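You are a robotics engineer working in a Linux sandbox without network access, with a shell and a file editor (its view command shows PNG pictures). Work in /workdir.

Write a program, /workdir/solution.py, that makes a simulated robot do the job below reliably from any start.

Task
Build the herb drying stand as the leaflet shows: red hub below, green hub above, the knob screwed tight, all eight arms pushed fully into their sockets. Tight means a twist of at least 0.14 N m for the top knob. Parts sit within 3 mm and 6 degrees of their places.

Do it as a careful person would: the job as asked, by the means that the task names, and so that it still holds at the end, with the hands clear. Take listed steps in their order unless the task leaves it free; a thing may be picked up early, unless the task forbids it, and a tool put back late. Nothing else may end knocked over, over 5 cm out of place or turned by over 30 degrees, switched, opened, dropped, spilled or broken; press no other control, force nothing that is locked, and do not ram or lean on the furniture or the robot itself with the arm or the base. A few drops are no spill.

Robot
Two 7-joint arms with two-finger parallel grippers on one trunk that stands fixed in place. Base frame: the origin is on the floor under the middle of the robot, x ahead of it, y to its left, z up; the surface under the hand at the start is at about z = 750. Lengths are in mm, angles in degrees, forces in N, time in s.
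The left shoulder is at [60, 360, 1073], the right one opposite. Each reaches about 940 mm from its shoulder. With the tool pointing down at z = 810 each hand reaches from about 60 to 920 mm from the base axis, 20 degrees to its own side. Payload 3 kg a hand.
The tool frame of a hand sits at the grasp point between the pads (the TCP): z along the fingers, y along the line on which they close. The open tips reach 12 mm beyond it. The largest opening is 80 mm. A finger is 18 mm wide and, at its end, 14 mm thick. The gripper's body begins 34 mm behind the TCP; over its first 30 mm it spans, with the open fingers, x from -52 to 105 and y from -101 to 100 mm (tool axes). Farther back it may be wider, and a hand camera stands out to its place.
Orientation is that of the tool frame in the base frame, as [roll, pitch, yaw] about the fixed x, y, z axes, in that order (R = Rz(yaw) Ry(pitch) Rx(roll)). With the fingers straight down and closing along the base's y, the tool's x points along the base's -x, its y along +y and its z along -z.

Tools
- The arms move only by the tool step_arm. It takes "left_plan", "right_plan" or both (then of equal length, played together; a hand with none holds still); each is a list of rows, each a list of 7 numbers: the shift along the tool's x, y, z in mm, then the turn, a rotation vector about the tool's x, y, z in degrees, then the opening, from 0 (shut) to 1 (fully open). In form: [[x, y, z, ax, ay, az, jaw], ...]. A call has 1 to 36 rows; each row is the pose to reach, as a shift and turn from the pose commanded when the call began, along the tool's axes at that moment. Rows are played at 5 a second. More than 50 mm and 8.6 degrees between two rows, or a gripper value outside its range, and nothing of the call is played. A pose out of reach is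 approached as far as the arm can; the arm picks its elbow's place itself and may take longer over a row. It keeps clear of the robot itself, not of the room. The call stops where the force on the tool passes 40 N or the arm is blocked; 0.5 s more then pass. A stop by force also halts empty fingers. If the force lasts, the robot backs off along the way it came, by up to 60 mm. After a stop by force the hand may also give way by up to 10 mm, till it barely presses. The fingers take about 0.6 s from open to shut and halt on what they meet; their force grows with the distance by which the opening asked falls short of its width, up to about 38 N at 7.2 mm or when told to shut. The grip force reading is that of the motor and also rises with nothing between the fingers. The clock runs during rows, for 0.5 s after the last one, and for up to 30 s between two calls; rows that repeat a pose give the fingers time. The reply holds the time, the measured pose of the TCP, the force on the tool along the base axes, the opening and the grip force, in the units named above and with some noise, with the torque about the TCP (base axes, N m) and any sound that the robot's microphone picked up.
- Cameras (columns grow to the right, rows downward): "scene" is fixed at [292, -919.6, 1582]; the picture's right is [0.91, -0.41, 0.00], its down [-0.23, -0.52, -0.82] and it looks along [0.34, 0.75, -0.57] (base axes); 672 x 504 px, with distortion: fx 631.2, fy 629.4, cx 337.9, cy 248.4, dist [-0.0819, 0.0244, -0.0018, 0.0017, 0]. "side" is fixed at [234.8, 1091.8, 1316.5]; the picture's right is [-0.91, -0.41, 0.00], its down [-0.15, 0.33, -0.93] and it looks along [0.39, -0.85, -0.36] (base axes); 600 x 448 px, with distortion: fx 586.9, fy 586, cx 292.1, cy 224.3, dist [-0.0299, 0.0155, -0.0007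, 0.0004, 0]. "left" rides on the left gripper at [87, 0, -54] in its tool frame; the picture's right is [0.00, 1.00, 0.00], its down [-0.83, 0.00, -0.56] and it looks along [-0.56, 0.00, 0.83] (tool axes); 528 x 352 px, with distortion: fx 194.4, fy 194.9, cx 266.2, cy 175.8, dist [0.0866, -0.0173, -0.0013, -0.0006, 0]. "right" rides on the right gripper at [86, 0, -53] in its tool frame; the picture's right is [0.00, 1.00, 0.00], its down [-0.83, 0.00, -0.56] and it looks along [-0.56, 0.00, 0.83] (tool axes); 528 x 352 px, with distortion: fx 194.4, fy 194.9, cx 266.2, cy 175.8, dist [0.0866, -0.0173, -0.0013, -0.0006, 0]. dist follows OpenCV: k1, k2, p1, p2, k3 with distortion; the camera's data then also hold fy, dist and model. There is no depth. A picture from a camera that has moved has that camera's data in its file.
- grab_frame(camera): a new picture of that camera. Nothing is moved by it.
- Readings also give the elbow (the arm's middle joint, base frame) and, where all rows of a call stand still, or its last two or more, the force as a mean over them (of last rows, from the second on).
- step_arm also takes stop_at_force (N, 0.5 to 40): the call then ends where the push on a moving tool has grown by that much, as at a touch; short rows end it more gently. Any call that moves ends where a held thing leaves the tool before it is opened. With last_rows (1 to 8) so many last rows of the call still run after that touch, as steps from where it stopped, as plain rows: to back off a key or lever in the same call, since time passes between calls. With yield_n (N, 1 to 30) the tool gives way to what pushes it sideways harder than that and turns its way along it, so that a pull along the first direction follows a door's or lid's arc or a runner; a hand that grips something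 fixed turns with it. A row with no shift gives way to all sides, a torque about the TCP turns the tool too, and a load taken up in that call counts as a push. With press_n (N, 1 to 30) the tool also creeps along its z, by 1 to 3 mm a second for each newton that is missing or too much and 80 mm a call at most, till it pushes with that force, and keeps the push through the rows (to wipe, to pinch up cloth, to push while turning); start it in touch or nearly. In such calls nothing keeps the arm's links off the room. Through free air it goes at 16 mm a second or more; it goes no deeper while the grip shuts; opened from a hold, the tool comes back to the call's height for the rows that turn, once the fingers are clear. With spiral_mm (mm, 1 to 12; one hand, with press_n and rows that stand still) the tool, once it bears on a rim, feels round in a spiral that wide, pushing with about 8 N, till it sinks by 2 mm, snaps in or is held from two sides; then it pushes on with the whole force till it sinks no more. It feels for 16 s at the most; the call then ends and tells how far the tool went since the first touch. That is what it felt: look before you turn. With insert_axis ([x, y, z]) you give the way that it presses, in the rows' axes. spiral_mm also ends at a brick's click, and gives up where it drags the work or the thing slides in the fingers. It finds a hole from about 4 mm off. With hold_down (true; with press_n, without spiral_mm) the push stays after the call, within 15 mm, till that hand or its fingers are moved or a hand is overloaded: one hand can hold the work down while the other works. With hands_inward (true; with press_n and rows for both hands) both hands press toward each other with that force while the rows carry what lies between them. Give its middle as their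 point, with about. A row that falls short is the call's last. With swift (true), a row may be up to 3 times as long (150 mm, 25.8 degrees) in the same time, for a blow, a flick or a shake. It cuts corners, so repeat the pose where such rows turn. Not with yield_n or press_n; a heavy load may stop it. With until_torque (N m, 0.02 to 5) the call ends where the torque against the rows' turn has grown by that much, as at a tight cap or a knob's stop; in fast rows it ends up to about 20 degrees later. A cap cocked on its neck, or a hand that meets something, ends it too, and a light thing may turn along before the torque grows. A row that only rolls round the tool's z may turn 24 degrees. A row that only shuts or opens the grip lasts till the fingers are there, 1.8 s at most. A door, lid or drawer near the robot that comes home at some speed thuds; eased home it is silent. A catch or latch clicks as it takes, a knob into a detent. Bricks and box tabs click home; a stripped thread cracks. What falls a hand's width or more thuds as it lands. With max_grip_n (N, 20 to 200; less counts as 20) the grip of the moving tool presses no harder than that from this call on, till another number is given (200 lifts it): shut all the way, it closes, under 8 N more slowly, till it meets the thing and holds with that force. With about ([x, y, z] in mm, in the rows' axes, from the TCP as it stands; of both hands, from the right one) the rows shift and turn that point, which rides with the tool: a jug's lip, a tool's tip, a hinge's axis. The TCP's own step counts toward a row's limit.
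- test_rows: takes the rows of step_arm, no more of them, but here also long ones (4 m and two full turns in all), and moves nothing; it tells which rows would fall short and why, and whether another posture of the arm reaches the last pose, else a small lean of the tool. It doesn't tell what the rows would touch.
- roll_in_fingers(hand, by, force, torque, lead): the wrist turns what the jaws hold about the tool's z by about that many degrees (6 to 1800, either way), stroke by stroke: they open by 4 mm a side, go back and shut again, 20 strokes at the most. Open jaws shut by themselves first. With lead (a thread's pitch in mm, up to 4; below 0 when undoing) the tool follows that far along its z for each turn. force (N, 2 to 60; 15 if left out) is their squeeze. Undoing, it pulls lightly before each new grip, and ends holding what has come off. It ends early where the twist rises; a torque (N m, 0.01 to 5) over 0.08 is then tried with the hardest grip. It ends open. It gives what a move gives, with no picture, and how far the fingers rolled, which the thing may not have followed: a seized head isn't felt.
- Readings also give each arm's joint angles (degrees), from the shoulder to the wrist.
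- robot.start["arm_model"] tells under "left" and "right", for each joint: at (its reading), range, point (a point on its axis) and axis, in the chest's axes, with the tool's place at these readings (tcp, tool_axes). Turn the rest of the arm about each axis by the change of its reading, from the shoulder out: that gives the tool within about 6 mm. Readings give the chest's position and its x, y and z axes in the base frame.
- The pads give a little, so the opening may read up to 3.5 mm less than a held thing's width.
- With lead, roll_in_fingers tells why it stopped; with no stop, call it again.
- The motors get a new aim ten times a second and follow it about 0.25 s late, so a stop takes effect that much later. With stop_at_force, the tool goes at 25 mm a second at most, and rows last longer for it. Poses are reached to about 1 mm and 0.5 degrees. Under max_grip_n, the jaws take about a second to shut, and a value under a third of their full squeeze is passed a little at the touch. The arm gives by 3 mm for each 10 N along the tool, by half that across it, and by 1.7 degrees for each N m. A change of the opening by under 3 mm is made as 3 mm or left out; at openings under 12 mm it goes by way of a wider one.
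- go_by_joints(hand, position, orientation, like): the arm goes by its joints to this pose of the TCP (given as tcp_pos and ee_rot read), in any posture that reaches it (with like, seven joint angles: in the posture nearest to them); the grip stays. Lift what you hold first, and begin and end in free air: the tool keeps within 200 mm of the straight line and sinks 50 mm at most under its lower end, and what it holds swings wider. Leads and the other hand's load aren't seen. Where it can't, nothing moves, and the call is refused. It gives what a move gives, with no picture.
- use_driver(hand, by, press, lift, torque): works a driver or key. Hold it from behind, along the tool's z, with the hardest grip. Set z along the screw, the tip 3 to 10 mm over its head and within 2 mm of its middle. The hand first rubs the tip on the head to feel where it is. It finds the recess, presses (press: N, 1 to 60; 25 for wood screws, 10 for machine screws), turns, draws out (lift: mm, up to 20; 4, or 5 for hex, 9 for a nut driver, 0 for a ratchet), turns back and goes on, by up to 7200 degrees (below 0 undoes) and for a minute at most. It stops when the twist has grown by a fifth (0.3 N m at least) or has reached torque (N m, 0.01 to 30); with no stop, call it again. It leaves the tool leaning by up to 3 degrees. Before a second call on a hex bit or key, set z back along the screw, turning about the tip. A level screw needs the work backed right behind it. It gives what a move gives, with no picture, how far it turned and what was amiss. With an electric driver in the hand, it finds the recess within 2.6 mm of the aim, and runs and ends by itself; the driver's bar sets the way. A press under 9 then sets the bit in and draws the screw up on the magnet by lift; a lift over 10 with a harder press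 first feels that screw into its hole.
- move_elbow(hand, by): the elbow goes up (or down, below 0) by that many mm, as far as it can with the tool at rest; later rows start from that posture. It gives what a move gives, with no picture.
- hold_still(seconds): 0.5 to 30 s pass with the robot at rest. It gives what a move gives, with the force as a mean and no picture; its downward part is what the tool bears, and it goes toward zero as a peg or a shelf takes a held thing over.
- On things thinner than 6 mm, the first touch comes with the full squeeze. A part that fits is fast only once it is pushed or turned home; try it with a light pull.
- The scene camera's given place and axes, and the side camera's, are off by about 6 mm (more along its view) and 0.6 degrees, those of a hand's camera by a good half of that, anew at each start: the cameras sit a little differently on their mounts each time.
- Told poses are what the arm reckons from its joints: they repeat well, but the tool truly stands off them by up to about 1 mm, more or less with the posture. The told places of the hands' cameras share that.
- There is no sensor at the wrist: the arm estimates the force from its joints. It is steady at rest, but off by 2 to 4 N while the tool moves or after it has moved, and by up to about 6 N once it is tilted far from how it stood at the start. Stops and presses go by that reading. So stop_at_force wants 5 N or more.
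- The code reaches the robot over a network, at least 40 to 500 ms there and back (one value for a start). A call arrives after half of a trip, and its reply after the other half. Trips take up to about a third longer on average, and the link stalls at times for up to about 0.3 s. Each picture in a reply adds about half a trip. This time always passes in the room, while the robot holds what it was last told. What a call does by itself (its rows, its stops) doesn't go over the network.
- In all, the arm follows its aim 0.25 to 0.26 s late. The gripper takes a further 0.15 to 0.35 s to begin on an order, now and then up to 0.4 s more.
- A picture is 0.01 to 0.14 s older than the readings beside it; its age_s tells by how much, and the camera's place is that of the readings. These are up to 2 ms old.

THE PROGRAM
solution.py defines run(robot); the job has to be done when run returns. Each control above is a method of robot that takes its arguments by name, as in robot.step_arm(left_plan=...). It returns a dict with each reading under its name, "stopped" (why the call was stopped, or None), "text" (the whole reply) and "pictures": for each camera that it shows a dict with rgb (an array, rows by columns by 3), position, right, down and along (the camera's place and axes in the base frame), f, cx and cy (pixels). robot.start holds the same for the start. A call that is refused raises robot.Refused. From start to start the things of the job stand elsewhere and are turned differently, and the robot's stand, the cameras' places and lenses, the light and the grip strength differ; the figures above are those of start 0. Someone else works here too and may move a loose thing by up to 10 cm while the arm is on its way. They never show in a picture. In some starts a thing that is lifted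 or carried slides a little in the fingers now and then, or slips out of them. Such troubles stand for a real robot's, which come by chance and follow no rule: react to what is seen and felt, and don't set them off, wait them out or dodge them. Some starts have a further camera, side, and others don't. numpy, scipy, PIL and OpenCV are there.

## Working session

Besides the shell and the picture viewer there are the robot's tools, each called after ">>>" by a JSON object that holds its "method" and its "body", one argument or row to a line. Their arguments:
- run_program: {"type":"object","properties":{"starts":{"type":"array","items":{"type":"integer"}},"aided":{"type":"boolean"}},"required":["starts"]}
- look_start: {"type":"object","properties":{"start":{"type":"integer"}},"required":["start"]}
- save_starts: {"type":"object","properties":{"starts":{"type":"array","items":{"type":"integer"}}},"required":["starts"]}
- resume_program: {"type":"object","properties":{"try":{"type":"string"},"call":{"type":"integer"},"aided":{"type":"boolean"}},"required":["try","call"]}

Start 0 reads:
time_s: 0.0
left_tcp_pos: [513.5, 269.3, 1018.3]
left_ee_rot: [180.0, -0.1, 180.0]
left_force: [0.0, 0.0, 0.0]
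left_ft_torque: [0.0, 0.0, 0.0]
left_width: 79.9
left_grip_force: 0.1
left_joint angles: [6.0, -10.8, 5.2, 139.1, 1.3, 51.8, 10.4]
left_elbow: [81.0, 349.9, 1399.0]
right_tcp_pos: [668.5, -194.1, 1106.1]
right_ee_rot: [180.0, 0.0, 180.0]
right_force: [0.0, 0.0, 0.0]
right_ft_torque: [0.0, 0.0, 0.0]
right_width: 79.9
right_grip_force: 0.1
right_joint angles: [11.3, 13.3, 4.5, 95.9, -1.1, 70.7, 16.0]
right_elbow: [207.9, -324.0, 1362.0]
chest position: [-0.1, -0.1, 1073.0]
chest axes: [[1.0, -0.0004, 0.0], [0.0004, 1.0, 0.0], [0.0, 0.0, 1.0]]
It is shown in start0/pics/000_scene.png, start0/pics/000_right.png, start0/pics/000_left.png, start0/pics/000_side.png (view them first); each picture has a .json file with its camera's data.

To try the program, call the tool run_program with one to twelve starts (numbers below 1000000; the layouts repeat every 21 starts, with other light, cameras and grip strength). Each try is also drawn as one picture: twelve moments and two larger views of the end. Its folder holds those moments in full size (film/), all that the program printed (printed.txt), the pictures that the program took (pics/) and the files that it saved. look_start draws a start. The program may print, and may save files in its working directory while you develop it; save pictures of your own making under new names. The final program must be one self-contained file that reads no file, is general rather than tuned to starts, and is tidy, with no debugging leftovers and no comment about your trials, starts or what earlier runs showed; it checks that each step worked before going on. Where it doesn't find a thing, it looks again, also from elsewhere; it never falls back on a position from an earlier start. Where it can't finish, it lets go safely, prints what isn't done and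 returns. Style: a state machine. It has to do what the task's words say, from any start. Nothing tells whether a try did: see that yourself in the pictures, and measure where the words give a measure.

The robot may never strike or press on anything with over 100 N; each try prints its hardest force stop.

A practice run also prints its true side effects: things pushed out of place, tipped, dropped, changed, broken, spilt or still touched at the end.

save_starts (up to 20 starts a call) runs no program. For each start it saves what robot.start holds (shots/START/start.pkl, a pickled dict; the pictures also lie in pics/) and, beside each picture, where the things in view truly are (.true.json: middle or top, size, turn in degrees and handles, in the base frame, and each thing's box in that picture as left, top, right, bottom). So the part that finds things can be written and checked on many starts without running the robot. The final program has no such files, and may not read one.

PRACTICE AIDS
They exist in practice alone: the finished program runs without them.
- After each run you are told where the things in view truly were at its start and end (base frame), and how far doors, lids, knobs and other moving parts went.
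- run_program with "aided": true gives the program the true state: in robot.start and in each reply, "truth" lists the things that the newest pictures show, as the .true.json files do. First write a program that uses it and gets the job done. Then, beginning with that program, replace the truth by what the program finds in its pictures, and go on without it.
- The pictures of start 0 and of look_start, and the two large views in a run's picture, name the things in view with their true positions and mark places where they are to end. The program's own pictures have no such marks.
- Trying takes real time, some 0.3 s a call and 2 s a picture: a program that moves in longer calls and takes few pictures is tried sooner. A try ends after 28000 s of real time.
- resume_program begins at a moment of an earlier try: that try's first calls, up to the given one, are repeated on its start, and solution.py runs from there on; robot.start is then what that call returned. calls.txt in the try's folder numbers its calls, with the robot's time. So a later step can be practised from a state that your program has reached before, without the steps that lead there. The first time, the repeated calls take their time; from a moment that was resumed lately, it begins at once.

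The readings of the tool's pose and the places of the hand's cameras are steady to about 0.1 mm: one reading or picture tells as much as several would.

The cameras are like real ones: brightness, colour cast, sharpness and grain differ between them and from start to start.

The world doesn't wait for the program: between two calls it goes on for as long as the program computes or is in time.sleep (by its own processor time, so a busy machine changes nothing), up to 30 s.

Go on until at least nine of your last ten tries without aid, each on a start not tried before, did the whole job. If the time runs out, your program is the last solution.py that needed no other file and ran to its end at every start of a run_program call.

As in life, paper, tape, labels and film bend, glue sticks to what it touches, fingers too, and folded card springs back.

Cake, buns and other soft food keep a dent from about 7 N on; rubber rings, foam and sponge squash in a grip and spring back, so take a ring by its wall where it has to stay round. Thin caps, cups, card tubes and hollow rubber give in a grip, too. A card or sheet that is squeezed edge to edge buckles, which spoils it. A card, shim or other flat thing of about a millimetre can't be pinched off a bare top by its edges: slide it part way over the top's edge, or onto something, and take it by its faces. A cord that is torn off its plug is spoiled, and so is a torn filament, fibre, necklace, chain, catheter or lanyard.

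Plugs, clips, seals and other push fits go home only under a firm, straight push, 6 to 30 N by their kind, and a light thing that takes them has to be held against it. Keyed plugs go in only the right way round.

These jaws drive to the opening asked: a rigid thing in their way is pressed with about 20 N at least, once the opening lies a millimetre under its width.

```bash
cd /workdir; ls -laR . | head -50; for f in start0/pics/*.json; do echo $f; cat $f; echo; done; nproc; free -g; python3 -V; pip list 2>/dev/null
```

```text
.:
total 16
drwxr-xr-x  4 agent agent 4096 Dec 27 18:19 .
drwxr-xr-x 22 root  root  4096 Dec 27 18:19 ..
drwxr-xr-x  2 agent agent 4096 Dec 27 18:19 pics
drwxr-xr-x  3 agent agent 4096 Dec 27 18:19 start0

./pics:
total 8
drwxr-xr-x 2 agent agent 4096 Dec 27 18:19 .
drwxr-xr-x 4 agent agent 4096 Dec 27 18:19 ..

./start0:
total 12
drwxr-xr-x 3 agent agent 4096 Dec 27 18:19 .
drwxr-xr-x 4 agent agent 4096 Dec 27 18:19 ..
drwxr-xr-x 2 agent agent 4096 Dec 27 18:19 pics

./start0/pics:
total 1532
drwxr-xr-x 2 agent agent   4096 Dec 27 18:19 .
drwxr-xr-x 3 agent agent   4096 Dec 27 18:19 ..
-rw-r--r-- 1 agent agent    275 Jan  1  1970 000_left.json
-rw-r--r-- 1 agent agent 266069 Jan  1  1970 000_left.png
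-rw-r--r-- 1 agent agent    274 Jan  1  1970 000_right.json
-rw-r--r-- 1 agent agent 277987 Jan  1  1970 000_right.png
-rw-r--r-- 1 agent agent    274 Jan  1  1970 000_scene.json
-rw-r--r-- 1 agent agent 515677 Jan  1  1970 000_scene.png
-rw-r--r-- 1 agent agent    277 Jan  1  1970 000_side.json
-rw-r--r-- 1 agent agent 481553 Jan  1  1970 000_side.png
start0/pics/000_left.json
{"position": [427.0, 269.3, 1071.3], "right": [0.0011, 1.0, -0.0001], "down": [0.8276, -0.0009, 0.5613], "along": [0.5613, -0.0007, -0.8276], "f": 194.4, "cx": 266.2, "cy": 175.8, "fy": 194.9, "dist": [0.0866, -0.0173, -0.0013, -0.0006, 0], "model": "radial", "age_s": 0.047}
start0/pics/000_right.json
{"position": [582.2, -194.3, 1159.1], "right": [0.0018, 1.0, 0.0008], "down": [0.8266, -0.002, 0.5629], "along": [0.5629, -0.0004, -0.8266], "f": 194.4, "cx": 266.2, "cy": 175.8, "fy": 194.9, "dist": [0.0866, -0.0173, -0.0013, -0.0006, 0], "model": "radial", "age_s": 0.047}
start0/pics/000_scene.json
{"position": [292.0, -919.6, 1582.0], "right": [0.9116, -0.411, 0.0], "down": [-0.235, -0.5212, -0.8204], "along": [0.3372, 0.7479, -0.5717], "f": 631.2, "cx": 337.9, "cy": 248.4, "fy": 629.4, "dist": [-0.0819, 0.0244, -0.0018, 0.0017, 0], "model": "radial", "age_s": 0.099}
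start0/pics/000_side.json
{"position": [234.8, 1091.8, 1316.5], "right": [-0.9099, -0.4148, 0.0], "down": [-0.1501, 0.3293, -0.9322], "along": [0.3867, -0.8482, -0.3619], "f": 586.9, "cx": 292.1, "cy": 224.3, "fy": 586.0, "dist": [-0.0299, 0.0155, -0.0007, 0.0004, 0], "model": "radial", "age_s": 0.105}
2
               total        used        free      shared  buff/cache   available
Mem:               3           0           3           0           0           3
Swap:              0           0           0
Python 3.13.15
```

View /workdir/start0/pics/000_scene.png

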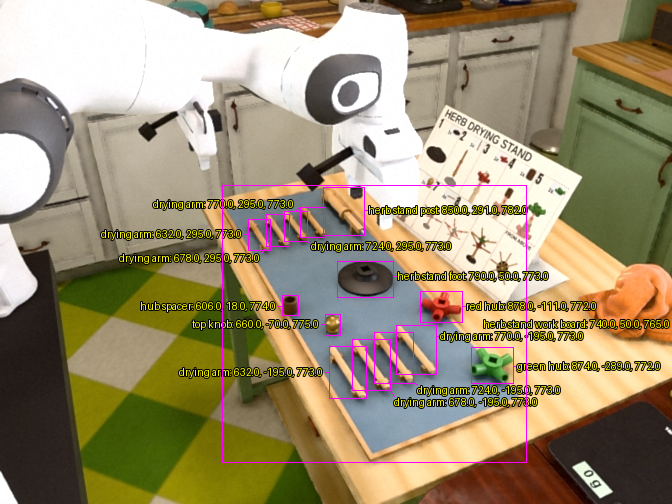

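View /workdir/start0/pics/000_right.png

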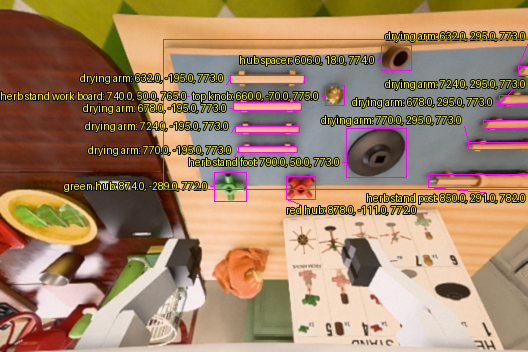

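View /workdir/start0/pics/000_left.png

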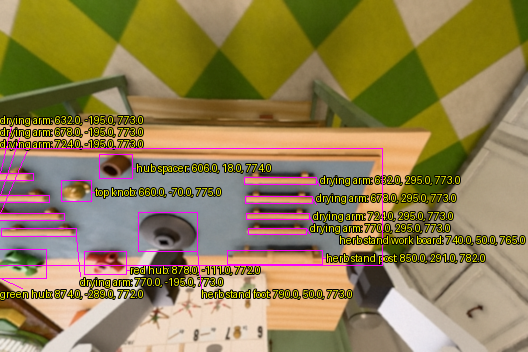

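View /workdir/start0/pics/000_side.png

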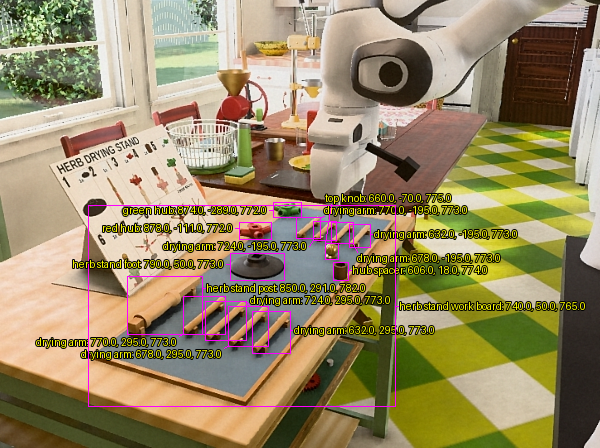

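>>> {"method": "save_starts", "body": {
  "starts": [0,1,2,3,4,5,6,7,8,9,10,11]
}}

```text
shots/0: start.pkl, pics/000_scene.true.json, pics/000_right.true.json, pics/000_left.true.json, pics/000_side.true.json
shots/1: start.pkl, pics/000_scene.true.json, pics/000_right.true.json, pics/000_left.true.json, pics/000_side.true.json
shots/2: start.pkl, pics/000_scene.true.json, pics/000_right.true.json, pics/000_left.true.json, pics/000_side.true.json
shots/3: start.pkl, pics/000_scene.true.json, pics/000_right.true.json, pics/000_left.true.json, pics/000_side.true.json
shots/4: start.pkl, pics/000_scene.true.json, pics/000_right.true.json, pics/000_left.true.json, pics/000_side.true.json
shots/5: start.pkl, pics/000_scene.true.json, pics/000_right.true.json, pics/000_left.true.json, pics/000_side.true.json
shots/6: start.pkl, pics/000_scene.true.json, pics/000_right.true.json, pics/000_left.true.json, pics/000_side.true.json
shots/7: start.pkl, pics/000_scene.true.json, pics/000_right.true.json, pics/000_left.true.json, pics/000_side.true.json
shots/8: start.pkl, pics/000_scene.true.json, pics/000_right.true.json, pics/000_left.true.json, pics/000_side.true.json
shots/9: start.pkl, pics/000_scene.true.json, pics/000_right.true.json, pics/000_left.true.json, pics/000_side.true.json
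shots/10: start.pkl, pics/000_scene.true.json, pics/000_right.true.json, pics/000_left.true.json, pics/000_side.true.json
shots/11: start.pkl, pics/000_scene.true.json, pics/000_right.true.json, pics/000_left.true.json, pics/000_side.true.json
```

```bash
cd /workdir; python3 -c "
import numpy, scipy, cv2, PIL
print(numpy.__version__, scipy.__version__, cv2.__version__, PIL.__version__)
"; python3 -c "import matplotlib; print(matplotlib.__version__)"; python3 -c "import sklearn"; python3 -c "import torch"; which gcc g++; ls -R shots | head -40
```

```text
2.3.5 1.16.1 4.12.0 12.3.0
shots:
0
1
10
11
2
3
4
5
6
7
8
9

shots/0:
pics
start.pkl

shots/0/pics:
000_left.json
000_left.png
000_left.true.json
000_right.json
000_right.png
000_right.true.json
000_scene.json
000_scene.png
000_scene.true.json
000_side.json
000_side.png
000_side.true.json

shots/1:
pics
start.pkl

shots/1/pics:
000_left.json
000_left.png
000_left.true.jsonTraceback (most recent call last):
  File "<string>", line 1, in <module>
    import matplotlib; print(matplotlib.__version__)
    ^^^^^^^^^^^^^^^^^
ModuleNotFoundError: No module named 'matplotlib'
Traceback (most recent call last):
  File "<string>", line 1, in <module>
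    import sklearn
ModuleNotFoundError: No module named 'sklearn'
Traceback (most recent call last):
  File "<string>", line 1, in <module>
    import torch
ModuleNotFoundError: No module named 'torch'
which: no gcc in (/usr/local/sbin:/usr/local/bin:/usr/sbin:/usr/bin:/sbin:/bin)
which: no g++ in (/usr/local/sbin:/usr/local/bin:/usr/sbin:/usr/bin:/sbin:/bin)
```

```bash
cd /workdir; python3 -c "
import json
d=json.load(open('shots/0/pics/000_scene.true.json'))
for t in (d if isinstance(d,list) else d.items()): print(t)
import pickle
s=pickle.load(open('shots/0/start.pkl','rb'))
for k,v in s.items():
    if k=='pictures':
        print({c:{kk:(vv if kk!='rgb' else vv.shape) for kk,vv in p.items()} for c,p in v.items()})
    else: print(k,':',v)
"
```

```text
('time_s', 0.0)
('things', [{'name': 'herb stand post', 'centre': [850.0, 291.0, 782.0], 'size': [30.0, 30.0, 221.0], 'yaw': 158.0, 'tilt': 90, 'foot_top_z': [767.0, 797.0], 'box': [323, 187, 364, 235]}, {'name': 'hub spacer', 'centre': [606.0, 18.0, 774.0], 'size': [30.0, 30.0, 30.0], 'yaw': -37.0, 'tilt': 0, 'foot_top_z': [759.0, 789.0], 'box': [282, 295, 298, 315]}, {'name': 'drying arm', 'centre': [770.0, 295.0, 773.0], 'size': [12.0, 12.0, 130.0], 'yaw': 0.0, 'tilt': 90, 'foot_top_z': [767.0, 779.0], 'box': [300, 207, 325, 237]}, {'name': 'drying arm', 'centre': [724.0, 295.0, 773.0], 'size': [12.0, 12.0, 130.0], 'yaw': 0.0, 'tilt': 90, 'foot_top_z': [767.0, 779.0], 'box': [284, 211, 307, 241]}, {'name': 'drying arm', 'centre': [678.0, 295.0, 773.0], 'size': [12.0, 12.0, 130.0], 'yaw': 0.0, 'tilt': 90, 'foot_top_z': [767.0, 779.0], 'box': [266, 214, 289, 246]}, {'name': 'drying arm', 'centre': [632.0, 295.0, 773.0], 'size': [12.0, 12.0, 130.0], 'yaw': 0.0, 'tilt': 90, 'foot_top_z': [767.0, 779.0], 'box': [248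, 219, 270, 250]}, {'name': 'red hub', 'centre': [878.0, -111.0, 772.0], 'size': [82.0, 82.0, 26.0], 'yaw': 135.0, 'tilt': 0, 'foot_top_z': [759.0, 785.0], 'box': [420, 291, 462, 322]}, {'name': 'drying arm', 'centre': [770.0, -195.0, 773.0], 'size': [12.0, 12.0, 130.0], 'yaw': 0.0, 'tilt': 90, 'foot_top_z': [767.0, 779.0], 'box': [396, 325, 436, 374]}, {'name': 'drying arm', 'centre': [724.0, -195.0, 773.0], 'size': [12.0, 12.0, 130.0], 'yaw': 0.0, 'tilt': 90, 'foot_top_z': [767.0, 779.0], 'box': [374, 332, 413, 383]}, {'name': 'drying arm', 'centre': [678.0, -195.0, 773.0], 'size': [12.0, 12.0, 130.0], 'yaw': 0.0, 'tilt': 90, 'foot_top_z': [767.0, 779.0], 'box': [352, 339, 390, 390]}, {'name': 'drying arm', 'centre': [632.0, -195.0, 773.0], 'size': [12.0, 12.0, 130.0], 'yaw': 0.0, 'tilt': 90, 'foot_top_z': [767.0, 779.0], 'box': [329, 346, 366, 398]}, {'name': 'green hub', 'centre': [874.0, -289.0, 772.0], 'size': [68.0, 68.0, 26.0], 'yaw': -46.0, 'tilt': 0, 'foot_top_z': [759.0, 785.0], 'box': [471, 347, 513, 383]}, {'name': 'top knob', 'centre': [660.0, -70.0, 775.0], 'size': [28.0, 28.0, 33.0], 'yaw': -78.0, 'tilt': 0, 'foot_top_z': [759.0, 792.0], 'box': [325, 314, 340, 335]}, {'name': 'herb stand work board', 'centre': [740.0, 50.0, 765.0], 'size': [840.0, 300.0, 30.0], 'yaw': -90.0, 'tilt': 0, 'foot_top_z': [750.0, 780.0], 'box': [222, 185, 526, 462]}, {'name': 'herb stand foot', 'centre': [790.0, 50.0, 773.0], 'size': [120.0, 120.0, 28.0], 'yaw': -90.0, 'tilt': 0, 'foot_top_z': [759.0, 787.0], 'box': [337, 261, 393, 297]}])
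stopped : None
text : time_s: 0.0
left_tcp_pos: [513.5, 269.3, 1018.3]
left_ee_rot: [180.0, -0.1, 180.0]
left_force: [0.0, 0.0, 0.0]
left_ft_torque: [0.0, 0.0, 0.0]
left_width: 79.9
left_grip_force: 0.1
left_joint angles: [6.0, -10.8, 5.2, 139.1, 1.3, 51.8, 10.4]
left_elbow: [81.0, 349.9, 1399.0]
right_tcp_pos: [668.5, -194.1, 1106.1]
right_ee_rot: [180.0, 0.0, 180.0]
right_force: [0.0, 0.0, 0.0]
right_ft_torque: [0.0, 0.0, 0.0]
right_width: 79.9
right_grip_force: 0.1
right_joint angles: [11.3, 13.3, 4.5, 95.9, -1.1, 70.7, 16.0]
right_elbow: [207.9, -324.0, 1362.0]
chest position: [-0.1, -0.1, 1073.0]
chest axes: [[1.0, -0.0004, 0.0], [0.0004, 1.0, 0.0], [0.0, 0.0, 1.0]]
time_s : 0.0
left_tcp_pos : [513.5, 269.3, 1018.3]
left_ee_rot : [180.0, -0.1, 180.0]
left_force : [0.0, 0.0, 0.0]
left_ft_torque : [0.0, 0.0, 0.0]
left_width : 79.9
left_grip_force : 0.1
left_joint angles : [6.0, -10.8, 5.2, 139.1, 1.3, 51.8, 10.4]
left_elbow : [81.0, 349.9, 1399.0]
right_tcp_pos : [668.5, -194.1, 1106.1]
right_ee_rot : [180.0, 0.0, 180.0]
right_force : [0.0, 0.0, 0.0]
right_ft_torque : [0.0, 0.0, 0.0]
right_width : 79.9
right_grip_force : 0.1
right_joint angles : [11.3, 13.3, 4.5, 95.9, -1.1, 70.7, 16.0]
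right_elbow : [207.9, -324.0, 1362.0]
chest position : [-0.1, -0.1, 1073.0]
chest axes : [[1.0, -0.0004, 0.0], [0.0004, 1.0, 0.0], [0.0, 0.0, 1.0]]
{'scene': {'position': array([ 292. , -919.6, 1582. ]), 'right': array([ 0.9116, -0.411 ,  0.    ]), 'down': array([-0.235 , -0.5212, -0.8204]), 'along': array([ 0.3372,  0.7479, -0.5717]), 'f': 631.2, 'cx': 337.9, 'cy': 248.4, 'fy': 629.4, 'dist': array([-0.0819,  0.0244, -0.0018,  0.0017,  0.    ]), 'model': 'radial', 'age_s': 0.099, 'rgb': (504, 672, 3)}, 'right': {'position': array([ 582.2, -194.3, 1159.1]), 'right': array([1.8e-03, 1.0e+00, 8.0e-04]), 'down': array([ 0.8266, -0.002 ,  0.5629]), 'along': array([ 5.629e-01, -4.000e-04, -8.266e-01]), 'f': 194.4, 'cx': 266.2, 'cy': 175.8, 'fy': 194.9, 'dist': array([ 0.0866, -0.0173, -0.0013, -0.0006,  0.    ]), 'model': 'radial', 'age_s': 0.047, 'rgb': (352, 528, 3)}, 'left': {'position': array([ 427. ,  269.3, 1071.3]), 'right': array([ 1.1e-03,  1.0e+00, -1.0e-04]), 'down': array([ 0.8276, -0.0009,  0.5613]), 'along': array([ 5.613e-01, -7.000e-04, -8.276e-01]), 'f': 194.4, 'cx': 266.2, 'cy': 175.8, 'fy': 194.9, 'dist': array([ 0.0866, -0.0173, -0.0013, -0.0006,  0.    ]), 'model': 'radial', 'age_s': 0.047, 'rgb': (352, 528, 3)}, 'side': {'position': array([ 234.8, 1091.8, 1316.5]), 'right': array([-0.9099, -0.4148,  0.    ]), 'down': array([-0.1501,  0.3293, -0.9322]), 'along': array([ 0.3867, -0.8482, -0.3619]), 'f': 586.9, 'cx': 292.1, 'cy': 224.3, 'fy': 586.0, 'dist': array([-0.0299,  0.0155, -0.0007,  0.0004,  0.    ]), 'model': 'radial', 'age_s': 0.105, 'rgb': (448, 600, 3)}}
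arm_model : {'left': {'at': [5.96, -10.76, 5.25, 139.06, 1.27, 51.75, 10.39], 'range': [[-164.0, 164.0], [-99.0, 99.0], [-164.0, 164.0], [6.0, 174.0], [-164.0, 164.0], [-33.0, 179.0], [-209.0, 119.0]], 'point': [[60.0, 360.0, 0.0], [60.0, 360.0, 0.0], [1.3, 366.1, 310.4], [80.8, 350.2, 325.8], [427.1, 285.2, 152.2], [427.1, 285.2, 152.2], [513.5, 269.5, 45.1]], 'axis': [[0.0, 0.0, -1.0], [0.1038, 0.9946, 0.0], [0.1856, -0.0194, -0.9824], [0.1927, 0.9811, 0.0171], [-0.7715, 0.1408, 0.6204], [0.1793, 0.9838, -0.0003], [0.0017, 0.0, 1.0]], 'slides': [False, False, False, False, False, False, False], 'tcp': [513.3, 269.5, -54.9], 'tool_axes': [[-1.0, -0.0011, 0.0017], [-0.0011, 1.0, 0.0], [-0.0017, 0.0, -1.0]]}, 'right': {'at': [11.26, 13.31, 4.48, 95.93, -1.07, 70.74, 15.95], 'range': [[-164.0, 164.0], [-99.0, 99.0], [-164.0, 164.0], [6.0, 174.0], [-164.0, 164.0], [-33.0, 179.0], [-209.0, 119.0]], 'point': [[60.0, -360.0, 0.0], [60.0, -360.0, 0.0], [131.4, -345.8, 307.5], [208.6, -323.8, 288.6], [583.7, -218.1, 240.1], [583.7, -218.1, 240.1], [668.4, -193.8, 133.2]], 'axis': [[0.0, 0.0, 1.0], [-0.1952, 0.9808, 0.0], [0.2259, 0.045, 0.9731], [-0.2692, 0.9629, 0.018], [0.9079, 0.26, -0.329], [-0.2752, 0.9614, 0.0004], [0.0008, 0.0007, -1.0]], 'slides': [False, False, False, False, False, False, False], 'tcp': [668.5, -193.7, 33.2], 'tool_axes': [[-1.0, -0.0003, -0.0008], [-0.0003, 1.0, 0.0007], [0.0008, 0.0007, -1.0]]}}
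```

```bash
cd /workdir; python3 -c "
import cv2, numpy as np
ims=[cv2.imread(f'shots/{i}/pics/000_scene.png') for i in range(12)]
print([i.shape for i in ims])
for k in range(2):
    a=ims[k*6:k*6+6]
    a=[cv2.resize(x,(672,504)) for x in a]
    cv2.imwrite(f'/tmp/m{k}.png',np.vstack([np.hstack(a[:3]),np.hstack(a[3:])]))
"
```

```text
[(504, 672, 3), (504, 672, 3), (504, 672, 3), (504, 672, 3), (504, 672, 3), (504, 672, 3), (504, 672, 3), (504, 672, 3), (504, 672, 3), (504, 672, 3), (504, 672, 3), (504, 672, 3)]
```

View /tmp/m0.png

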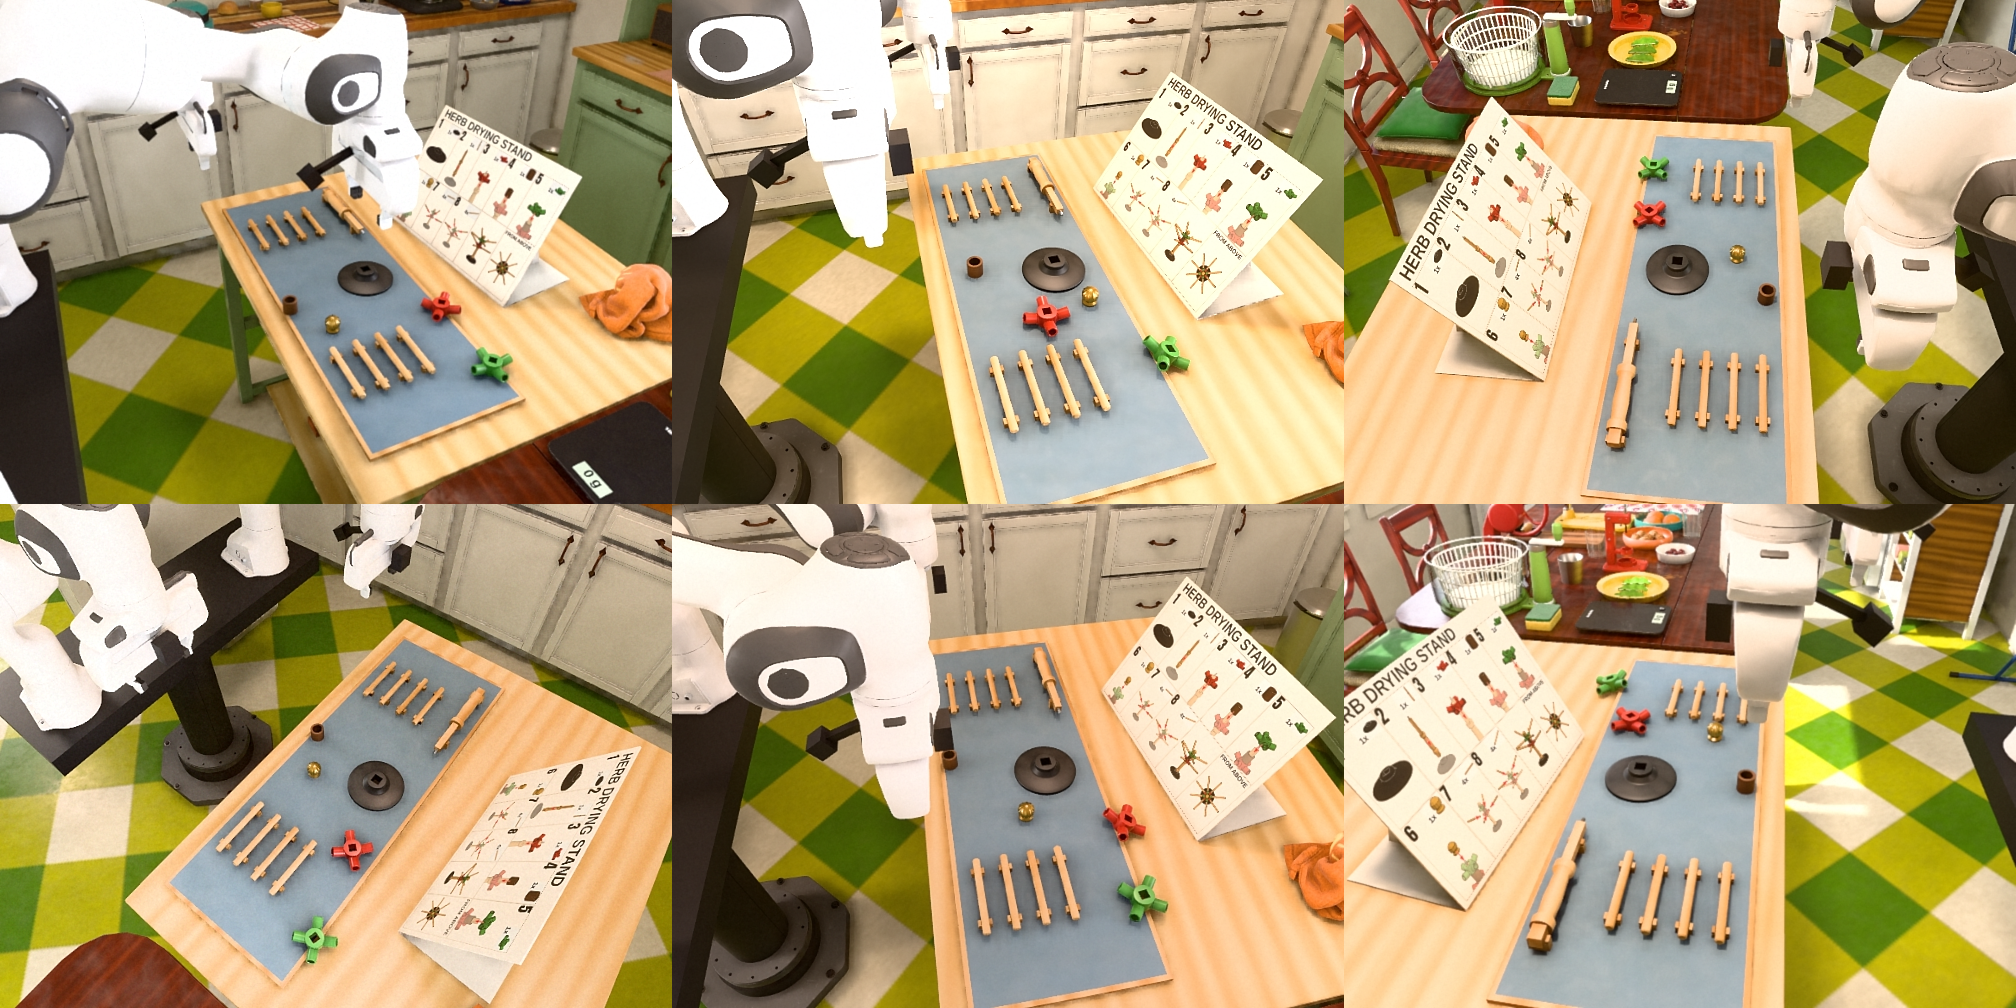

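View /tmp/m1.png

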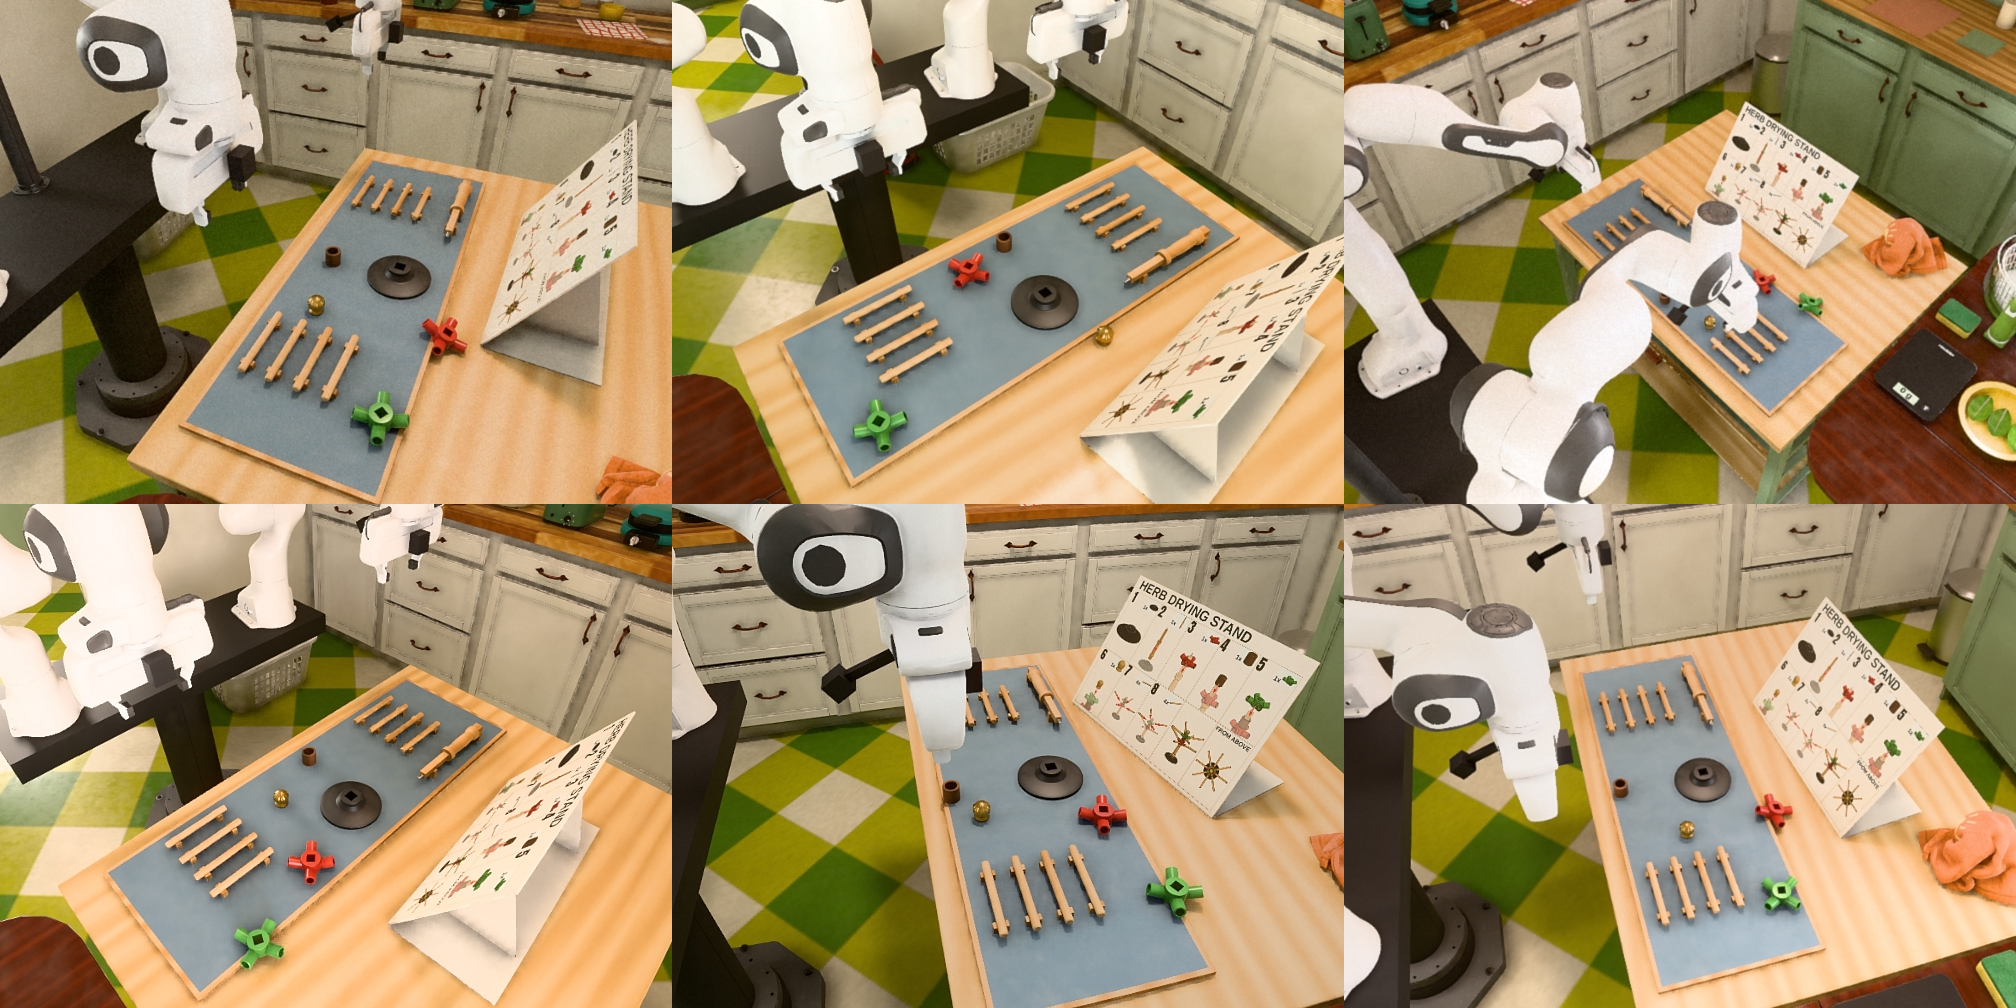

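>>> {"method": "save_starts", "body": {
  "starts": [12,13,14,15,16,17,18,19,20,21,22,23]
}}

```text
shots/12: start.pkl, pics/000_scene.true.json, pics/000_right.true.json, pics/000_left.true.json, pics/000_side.true.json
shots/13: start.pkl, pics/000_scene.true.json, pics/000_right.true.json, pics/000_left.true.json, pics/000_side.true.json
shots/14: start.pkl, pics/000_scene.true.json, pics/000_right.true.json, pics/000_left.true.json, pics/000_side.true.json
shots/15: start.pkl, pics/000_scene.true.json, pics/000_right.true.json, pics/000_left.true.json, pics/000_side.true.json
shots/16: start.pkl, pics/000_scene.true.json, pics/000_right.true.json, pics/000_left.true.json, pics/000_side.true.json
shots/17: start.pkl, pics/000_scene.true.json, pics/000_right.true.json, pics/000_left.true.json, pics/000_side.true.json
shots/18: start.pkl, pics/000_scene.true.json, pics/000_right.true.json, pics/000_left.true.json, pics/000_side.true.json
shots/19: start.pkl, pics/000_scene.true.json, pics/000_right.true.json, pics/000_left.true.json, pics/000_side.true.json
shots/20: start.pkl, pics/000_scene.true.json, pics/000_right.true.json, pics/000_left.true.json, pics/000_side.true.json
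shots/21: start.pkl, pics/000_scene.true.json, pics/000_right.true.json, pics/000_left.true.json, pics/000_side.true.json
shots/22: start.pkl, pics/000_scene.true.json, pics/000_right.true.json, pics/000_left.true.json, pics/000_side.true.json
shots/23: start.pkl, pics/000_scene.true.json, pics/000_right.true.json, pics/000_left.true.json, pics/000_side.true.json
```

```bash
cd /workdir; mkdir -p dev; cat > dev/tab.py <<'E'
import json,glob,pickle,numpy as np
def truth(i):
    T={}
    for f in glob.glob(f'shots/{i}/pics/*.true.json'):
        for t in json.load(open(f))['things']:
            T[(t['name'],tuple(t['centre']))]=t
    return list(T.values())
if __name__=='__main__':
  for i in range(24):
    T=truth(i); s=pickle.load(open(f'shots/{i}/start.pkl','rb'))
    g=lambda n:[t for t in T if n in t['name']]
    b=g('work board')[0]; f=g('stand foot')[0]
    a=np.radians(b['yaw']+90); R=np.array([[np.cos(a),np.sin(a)],[-np.sin(a),np.cos(a)]])
    rel=lambda t:np.round(R@(np.array(t['centre'][:2])-f['centre'][:2])).astype(int).tolist()
    print(i,list(s['pictures']),'board',b['centre'],b['yaw'],b['size'],'foot',f['centre'],f['yaw'],f['size'], 'L',s['left_tcp_pos'],s['left_ee_rot'],'R',s['right_tcp_pos'],s['right_ee_rot'],s['chest position'])
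    print('    ',*[(n,rel(t),t['centre'][2],t['yaw'],t['size']) for n in ['post','spacer','red','green','knob'] for t in g(n)])
    print('    ',sorted([rel(t) for t in g('drying arm')]),set((t['yaw'],tuple(t['size']),t['centre'][2]) for t in g('drying arm')), set(t['name'] for t in T)-{'herb stand post','hub spacer','drying arm','red hub','green hub','top knob','herb stand work board','herb stand foot'})
E
python3 dev/tab.py
```

```text
0 ['scene', 'right', 'left', 'side'] board [740.0, 50.0, 765.0] -90.0 [840.0, 300.0, 30.0] foot [790.0, 50.0, 773.0] -90.0 [120.0, 120.0, 28.0] L [513.5, 269.3, 1018.3] [180.0, -0.1, 180.0] R [668.5, -194.1, 1106.1] [180.0, 0.0, 180.0] [-0.1, -0.1, 1073.0]
     ('post', [60, 241], 782.0, 158.0, [30.0, 30.0, 221.0]) ('spacer', [-184, -32], 774.0, -37.0, [30.0, 30.0, 30.0]) ('red', [88, -161], 772.0, 135.0, [82.0, 82.0, 26.0]) ('green', [84, -339], 772.0, -46.0, [68.0, 68.0, 26.0]) ('knob', [-130, -120], 775.0, -78.0, [28.0, 28.0, 33.0])
     [[-158, -245], [-158, 245], [-112, -245], [-112, 245], [-66, -245], [-66, 245], [-20, -245], [-20, 245]] {(0.0, (12.0, 12.0, 130.0), 773.0)} set()
1 ['scene', 'right', 'left', 'side'] board [740.0, -50.0, 765.0] -90.0 [840.0, 300.0, 30.0] foot [790.0, -50.0, 773.0] -90.0 [120.0, 120.0, 28.0] L [630.8, 261.3, 1001.0] [-180.0, 0.0, -180.0] R [500.8, -231.7, 1094.2] [180.0, -0.1, 179.9] [-0.2, 0.1, 1072.8]
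     ('post', [60, 241], 782.0, 160.0, [30.0, 30.0, 221.0]) ('spacer', [-145, 30], 774.0, -124.0, [30.0, 30.0, 30.0]) ('red', [-51, -117], 772.0, 87.0, [82.0, 82.0, 26.0]) ('green', [111, -239], 769.0, 2.0, [68.0, 68.0, 26.0]) ('knob', [36, -94], 775.0, -149.0, [28.0, 28.0, 33.0])
     [[-158, -245], [-158, 245], [-112, -245], [-112, 245], [-66, -245], [-66, 245], [-20, -245], [-20, 245]] {(0.0, (12.0, 12.0, 130.0), 773.0)} set()
2 ['scene', 'right', 'left', 'side'] board [740.0, -50.0, 765.0] -90.0 [840.0, 300.0, 30.0] foot [790.0, -50.0, 773.0] -90.0 [120.0, 120.0, 28.0] L [560.9, 230.6, 1074.0] [-180.0, 0.0, 179.9] R [595.0, -297.3, 1014.3] [-180.0, 0.0, 179.9] [0.1, 0.0, 1073.1]
     ('post', [60, 241], 782.0, 160.0, [30.0, 30.0, 221.0]) ('spacer', [-166, 55], 774.0, -104.0, [30.0, 30.0, 30.0]) ('red', [70, -131], 772.0, 141.0, [82.0, 82.0, 26.0]) ('green', [80, -276], 772.0, 2.0, [68.0, 68.0, 26.0]) ('knob', [-112, -37], 775.0, 136.0, [28.0, 28.0, 33.0])
     [[-158, -245], [-158, 245], [-112, -245], [-112, 245], [-66, -245], [-66, 245], [-20, -245], [-20, 245]] {(0.0, (12.0, 12.0, 130.0), 773.0)} set()
3 ['scene', 'right', 'left', 'side'] board [740.0, -100.0, 765.0] -90.0 [840.0, 300.0, 30.0] foot [790.0, -100.0, 773.0] -90.0 [120.0, 120.0, 28.0] L [605.3, 147.4, 1047.9] [-180.0, 0.1, 179.9] R [485.6, -291.6, 1091.3] [-180.0, 0.0, 179.9] [-0.0, 0.0, 1072.9]
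     ('post', [60, 241], 782.0, 158.0, [30.0, 30.0, 221.0]) ('spacer', [-178, 26], 774.0, 168.0, [30.0, 30.0, 30.0]) ('red', [48, -150], 772.0, -45.0, [82.0, 82.0, 26.0]) ('green', [94, -324], 772.0, -106.0, [68.0, 68.0, 26.0]) ('knob', [-123, -54], 775.0, -166.0, [28.0, 28.0, 33.0])
     [[-158, -245], [-158, 245], [-112, -245], [-112, 245], [-66, -245], [-66, 245], [-20, -245], [-20, 245]] {(0.0, (12.0, 12.0, 130.0), 773.0)} set()
4 ['scene', 'right', 'left', 'side'] board [740.0, -50.0, 765.0] -90.0 [840.0, 300.0, 30.0] foot [790.0, -50.0, 773.0] -90.0 [120.0, 120.0, 28.0] L [592.5, 166.0, 1001.0] [-180.0, 0.0, 180.0] R [568.3, -251.5, 1043.8] [-180.0, 0.0, -180.0] [-0.0, 0.0, 1073.1]
     ('post', [60, 241], 782.0, 161.0, [30.0, 30.0, 221.0]) ('spacer', [-180, 48], 774.0, -74.0, [30.0, 30.0, 30.0]) ('red', [110, -151], 769.0, -30.0, [82.0, 82.0, 26.0]) ('green', [92, -295], 772.0, -83.0, [68.0, 68.0, 26.0]) ('knob', [-57, -99], 775.0, 138.0, [28.0, 28.0, 33.0])
     [[-158, -245], [-158, 245], [-112, -245], [-112, 245], [-66, -245], [-66, 245], [-20, -245], [-20, 245]] {(0.0, (12.0, 12.0, 130.0), 773.0)} set()Traceback (most recent call last):
  File "/workdir/dev/tab.py", line 12, in <module>
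    b=g('work board')[0]; f=g('stand foot')[0]
                            ~~~~~~~~~~~~~~~^^^
IndexError: list index out of range
```

>>> {"method": "look_start", "body": {
  "start": 1
}}

```text
time_s: 0.0
left_tcp_pos: [630.8, 261.3, 1001.0]
left_ee_rot: [-180.0, 0.0, -180.0]
left_force: [0.0, 0.0, 0.0]
left_ft_torque: [0.0, 0.0, 0.0]
left_width: 79.9
left_grip_force: 0.0
left_joint angles: [6.6, 9.6, 3.3, 117.0, -0.7, 53.4, 10.3]
left_elbow: [193.1, 340.0, 1371.0]
right_tcp_pos: [500.8, -231.7, 1094.2]
right_ee_rot: [180.0, -0.1, 179.9]
right_force: [0.0, 0.0, 0.0]
right_ft_torque: [0.0, 0.0, 0.0]
right_width: 79.9
right_grip_force: 0.1
right_joint angles: [6.7, -16.4, 8.9, 132.8, 2.8, 63.6, 14.1]
right_elbow: [47.2, -349.0, 1398.9]
chest position: [-0.2, 0.1, 1072.8]
chest axes: [[1.0, -0.0004, 0.0], [0.0004, 1.0, 0.0], [0.0, 0.0, 1.0]]
pictures: runs/003_start1/pics/000_scene.png, runs/003_start1/pics/000_right.png, runs/003_start1/pics/000_left.png, runs/003_start1/pics/000_side.png
```

```bash
cd /workdir; cat > dev/tab.py <<'E'
import json,glob,pickle,numpy as np
def truth(i):
    T={}
    for f in glob.glob(f'shots/{i}/pics/*.true.json'):
        for t in json.load(open(f))['things']:
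            T[(t['name'],tuple(t['centre']))]=t
    return list(T.values())
if __name__=='__main__':
  for i in range(24):
    T=truth(i); s=pickle.load(open(f'shots/{i}/start.pkl','rb'))
    g=lambda n:[t for t in T if n in t['name']]
    b=g('work board')[0]
    f={'centre':[b['centre'][0]+50,b['centre'][1]]}
    rel=lambda t:np.round((np.array(t['centre'][:2])-f['centre'][:2])).astype(int).tolist()
    print(i,len(s['pictures']),'board',b['centre'],b['yaw'],'foot',[(rel(t),t['yaw']) for t in g('stand foot')], 'L',s['left_tcp_pos'],'R',s['right_tcp_pos'],s['chest position'][2])
    print('    ',*[(n,rel(t),t['centre'][2],t['yaw'],t['tilt']) for n in ['post','spacer','red','green','knob'] for t in g(n)], len(g('drying arm')),set(tuple(rel(t)) for t in g('drying arm'))-set((x,y) for x in (-158,-112,-66,-20) for y in (-245,245)))
E
python3 dev/tab.py
```

```text
0 4 board [740.0, 50.0, 765.0] -90.0 foot [([0, 0], -90.0)] L [513.5, 269.3, 1018.3] R [668.5, -194.1, 1106.1] 1073.0
     ('post', [60, 241], 782.0, 158.0, 90) ('spacer', [-184, -32], 774.0, -37.0, 0) ('red', [88, -161], 772.0, 135.0, 0) ('green', [84, -339], 772.0, -46.0, 0) ('knob', [-130, -120], 775.0, -78.0, 0) 8 set()
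1 4 board [740.0, -50.0, 765.0] -90.0 foot [([0, 0], -90.0)] L [630.8, 261.3, 1001.0] R [500.8, -231.7, 1094.2] 1072.8
     ('post', [60, 241], 782.0, 160.0, 90) ('spacer', [-145, 30], 774.0, -124.0, 0) ('red', [-51, -117], 772.0, 87.0, 0) ('green', [111, -239], 769.0, 2.0, 22) ('knob', [36, -94], 775.0, -149.0, 0) 8 set()
2 4 board [740.0, -50.0, 765.0] -90.0 foot [([0, 0], -90.0)] L [560.9, 230.6, 1074.0] R [595.0, -297.3, 1014.3] 1073.1
     ('post', [60, 241], 782.0, 160.0, 90) ('spacer', [-166, 55], 774.0, -104.0, 0) ('red', [70, -131], 772.0, 141.0, 0) ('green', [80, -276], 772.0, 2.0, 0) ('knob', [-112, -37], 775.0, 136.0, 0) 8 set()
3 4 board [740.0, -100.0, 765.0] -90.0 foot [([0, 0], -90.0)] L [605.3, 147.4, 1047.9] R [485.6, -291.6, 1091.3] 1072.9
     ('post', [60, 241], 782.0, 158.0, 90) ('spacer', [-178, 26], 774.0, 168.0, 0) ('red', [48, -150], 772.0, -45.0, 0) ('green', [94, -324], 772.0, -106.0, 0) ('knob', [-123, -54], 775.0, -166.0, 0) 8 set()
4 4 board [740.0, -50.0, 765.0] -90.0 foot [([0, 0], -90.0)] L [592.5, 166.0, 1001.0] R [568.3, -251.5, 1043.8] 1073.1
     ('post', [60, 241], 782.0, 161.0, 90) ('spacer', [-180, 48], 774.0, -74.0, 0) ('red', [110, -151], 769.0, -30.0, 23) ('green', [92, -295], 772.0, -83.0, 0) ('knob', [-57, -99], 775.0, 138.0, 0) 8 set()
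5 4 board [740.0, -150.0, 765.0] -90.0 foot [] L [617.3, 99.7, 1105.2] R [480.0, -347.7, 1073.4] 1073.0
     ('post', [60, 241], 782.0, 157.0, 90) ('spacer', [-174, -2], 774.0, 54.0, 0) ('red', [48, -150], 772.0, -45.0, 0) ('green', [118, -290], 767.0, 16.0, 16) ('knob', [-111, -137], 775.0, 159.0, 0) 8 set()
6 4 board [740.0, 0.0, 765.0] -90.0 foot [([0, 0], -90.0)] L [621.5, 319.2, 1048.3] R [573.5, -209.4, 1009.7] 1072.9
     ('post', [60, 241], 782.0, 158.0, 90) ('spacer', [-131, -6], 774.0, -29.0, 0) ('red', [113, -122], 768.0, 83.0, 19) ('green', [64, -308], 772.0, 56.0, 0) ('knob', [-108, -138], 775.0, -9.0, 0) 8 set()
7 4 board [740.0, 50.0, 765.0] -90.0 foot [([0, 0], -90.0)] L [560.1, 287.3, 1042.9] R [611.6, -155.6, 1022.4] 1072.9
     ('post', [60, 241], 782.0, 155.0, 90) ('spacer', [-152, 20], 774.0, -172.0, 0) ('red', [-132, -73], 772.0, 117.0, 0) ('green', [47, -345], 772.0, 29.0, 0) ('knob', [118, 35], 766.0, 142.0, 0) 8 set()
8 4 board [740.0, 50.0, 765.0] -90.0 foot [] L [558.6, 298.8, 1076.2] R [530.4, -217.7, 1091.3] 1073.1
     ('post', [60, 241], 782.0, 158.0, 90) ('spacer', [-160, -3], 774.0, 47.0, 0) ('red', [68, -140], 772.0, 159.0, 0) ('green', [112, -276], 769.0, 122.0, 20) ('knob', [-128, -141], 775.0, -34.0, 0) 8 set()
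9 4 board [740.0, -50.0, 765.0] -90.0 foot [([0, 0], -90.0)] L [631.1, 246.7, 1093.6] R [621.6, -291.2, 1064.1] 1072.9
     ('post', [60, 241], 782.0, 159.0, 90) ('spacer', [-147, 27], 774.0, 6.0, 0) ('red', [48, -150], 772.0, -45.0, 0) ('green', [99, -306], 772.0, -25.0, 0) ('knob', [-99, -91], 775.0, -64.0, 0) 8 set()
10 4 board [740.0, -50.0, 765.0] -90.0 foot [([0, 0], -90.0)] L [563.1, 186.5, 1022.0] R [576.1, -264.5, 1060.9] 1073.0
     ('post', [60, 241], 782.0, 158.0, 90) ('spacer', [-183, -12], 774.0, -23.0, 0) ('red', [53, -124], 772.0, -18.0, 0) ('green', [98, -297], 772.0, -63.0, 0) ('knob', [-141, -70], 775.0, 28.0, 0) 8 set()Traceback (most recent call last):
  File "/workdir/dev/tab.py", line 12, in <module>
    b=g('work board')[0]
      ~~~~~~~~~~~~~~~^^^
IndexError: list index out of range
```

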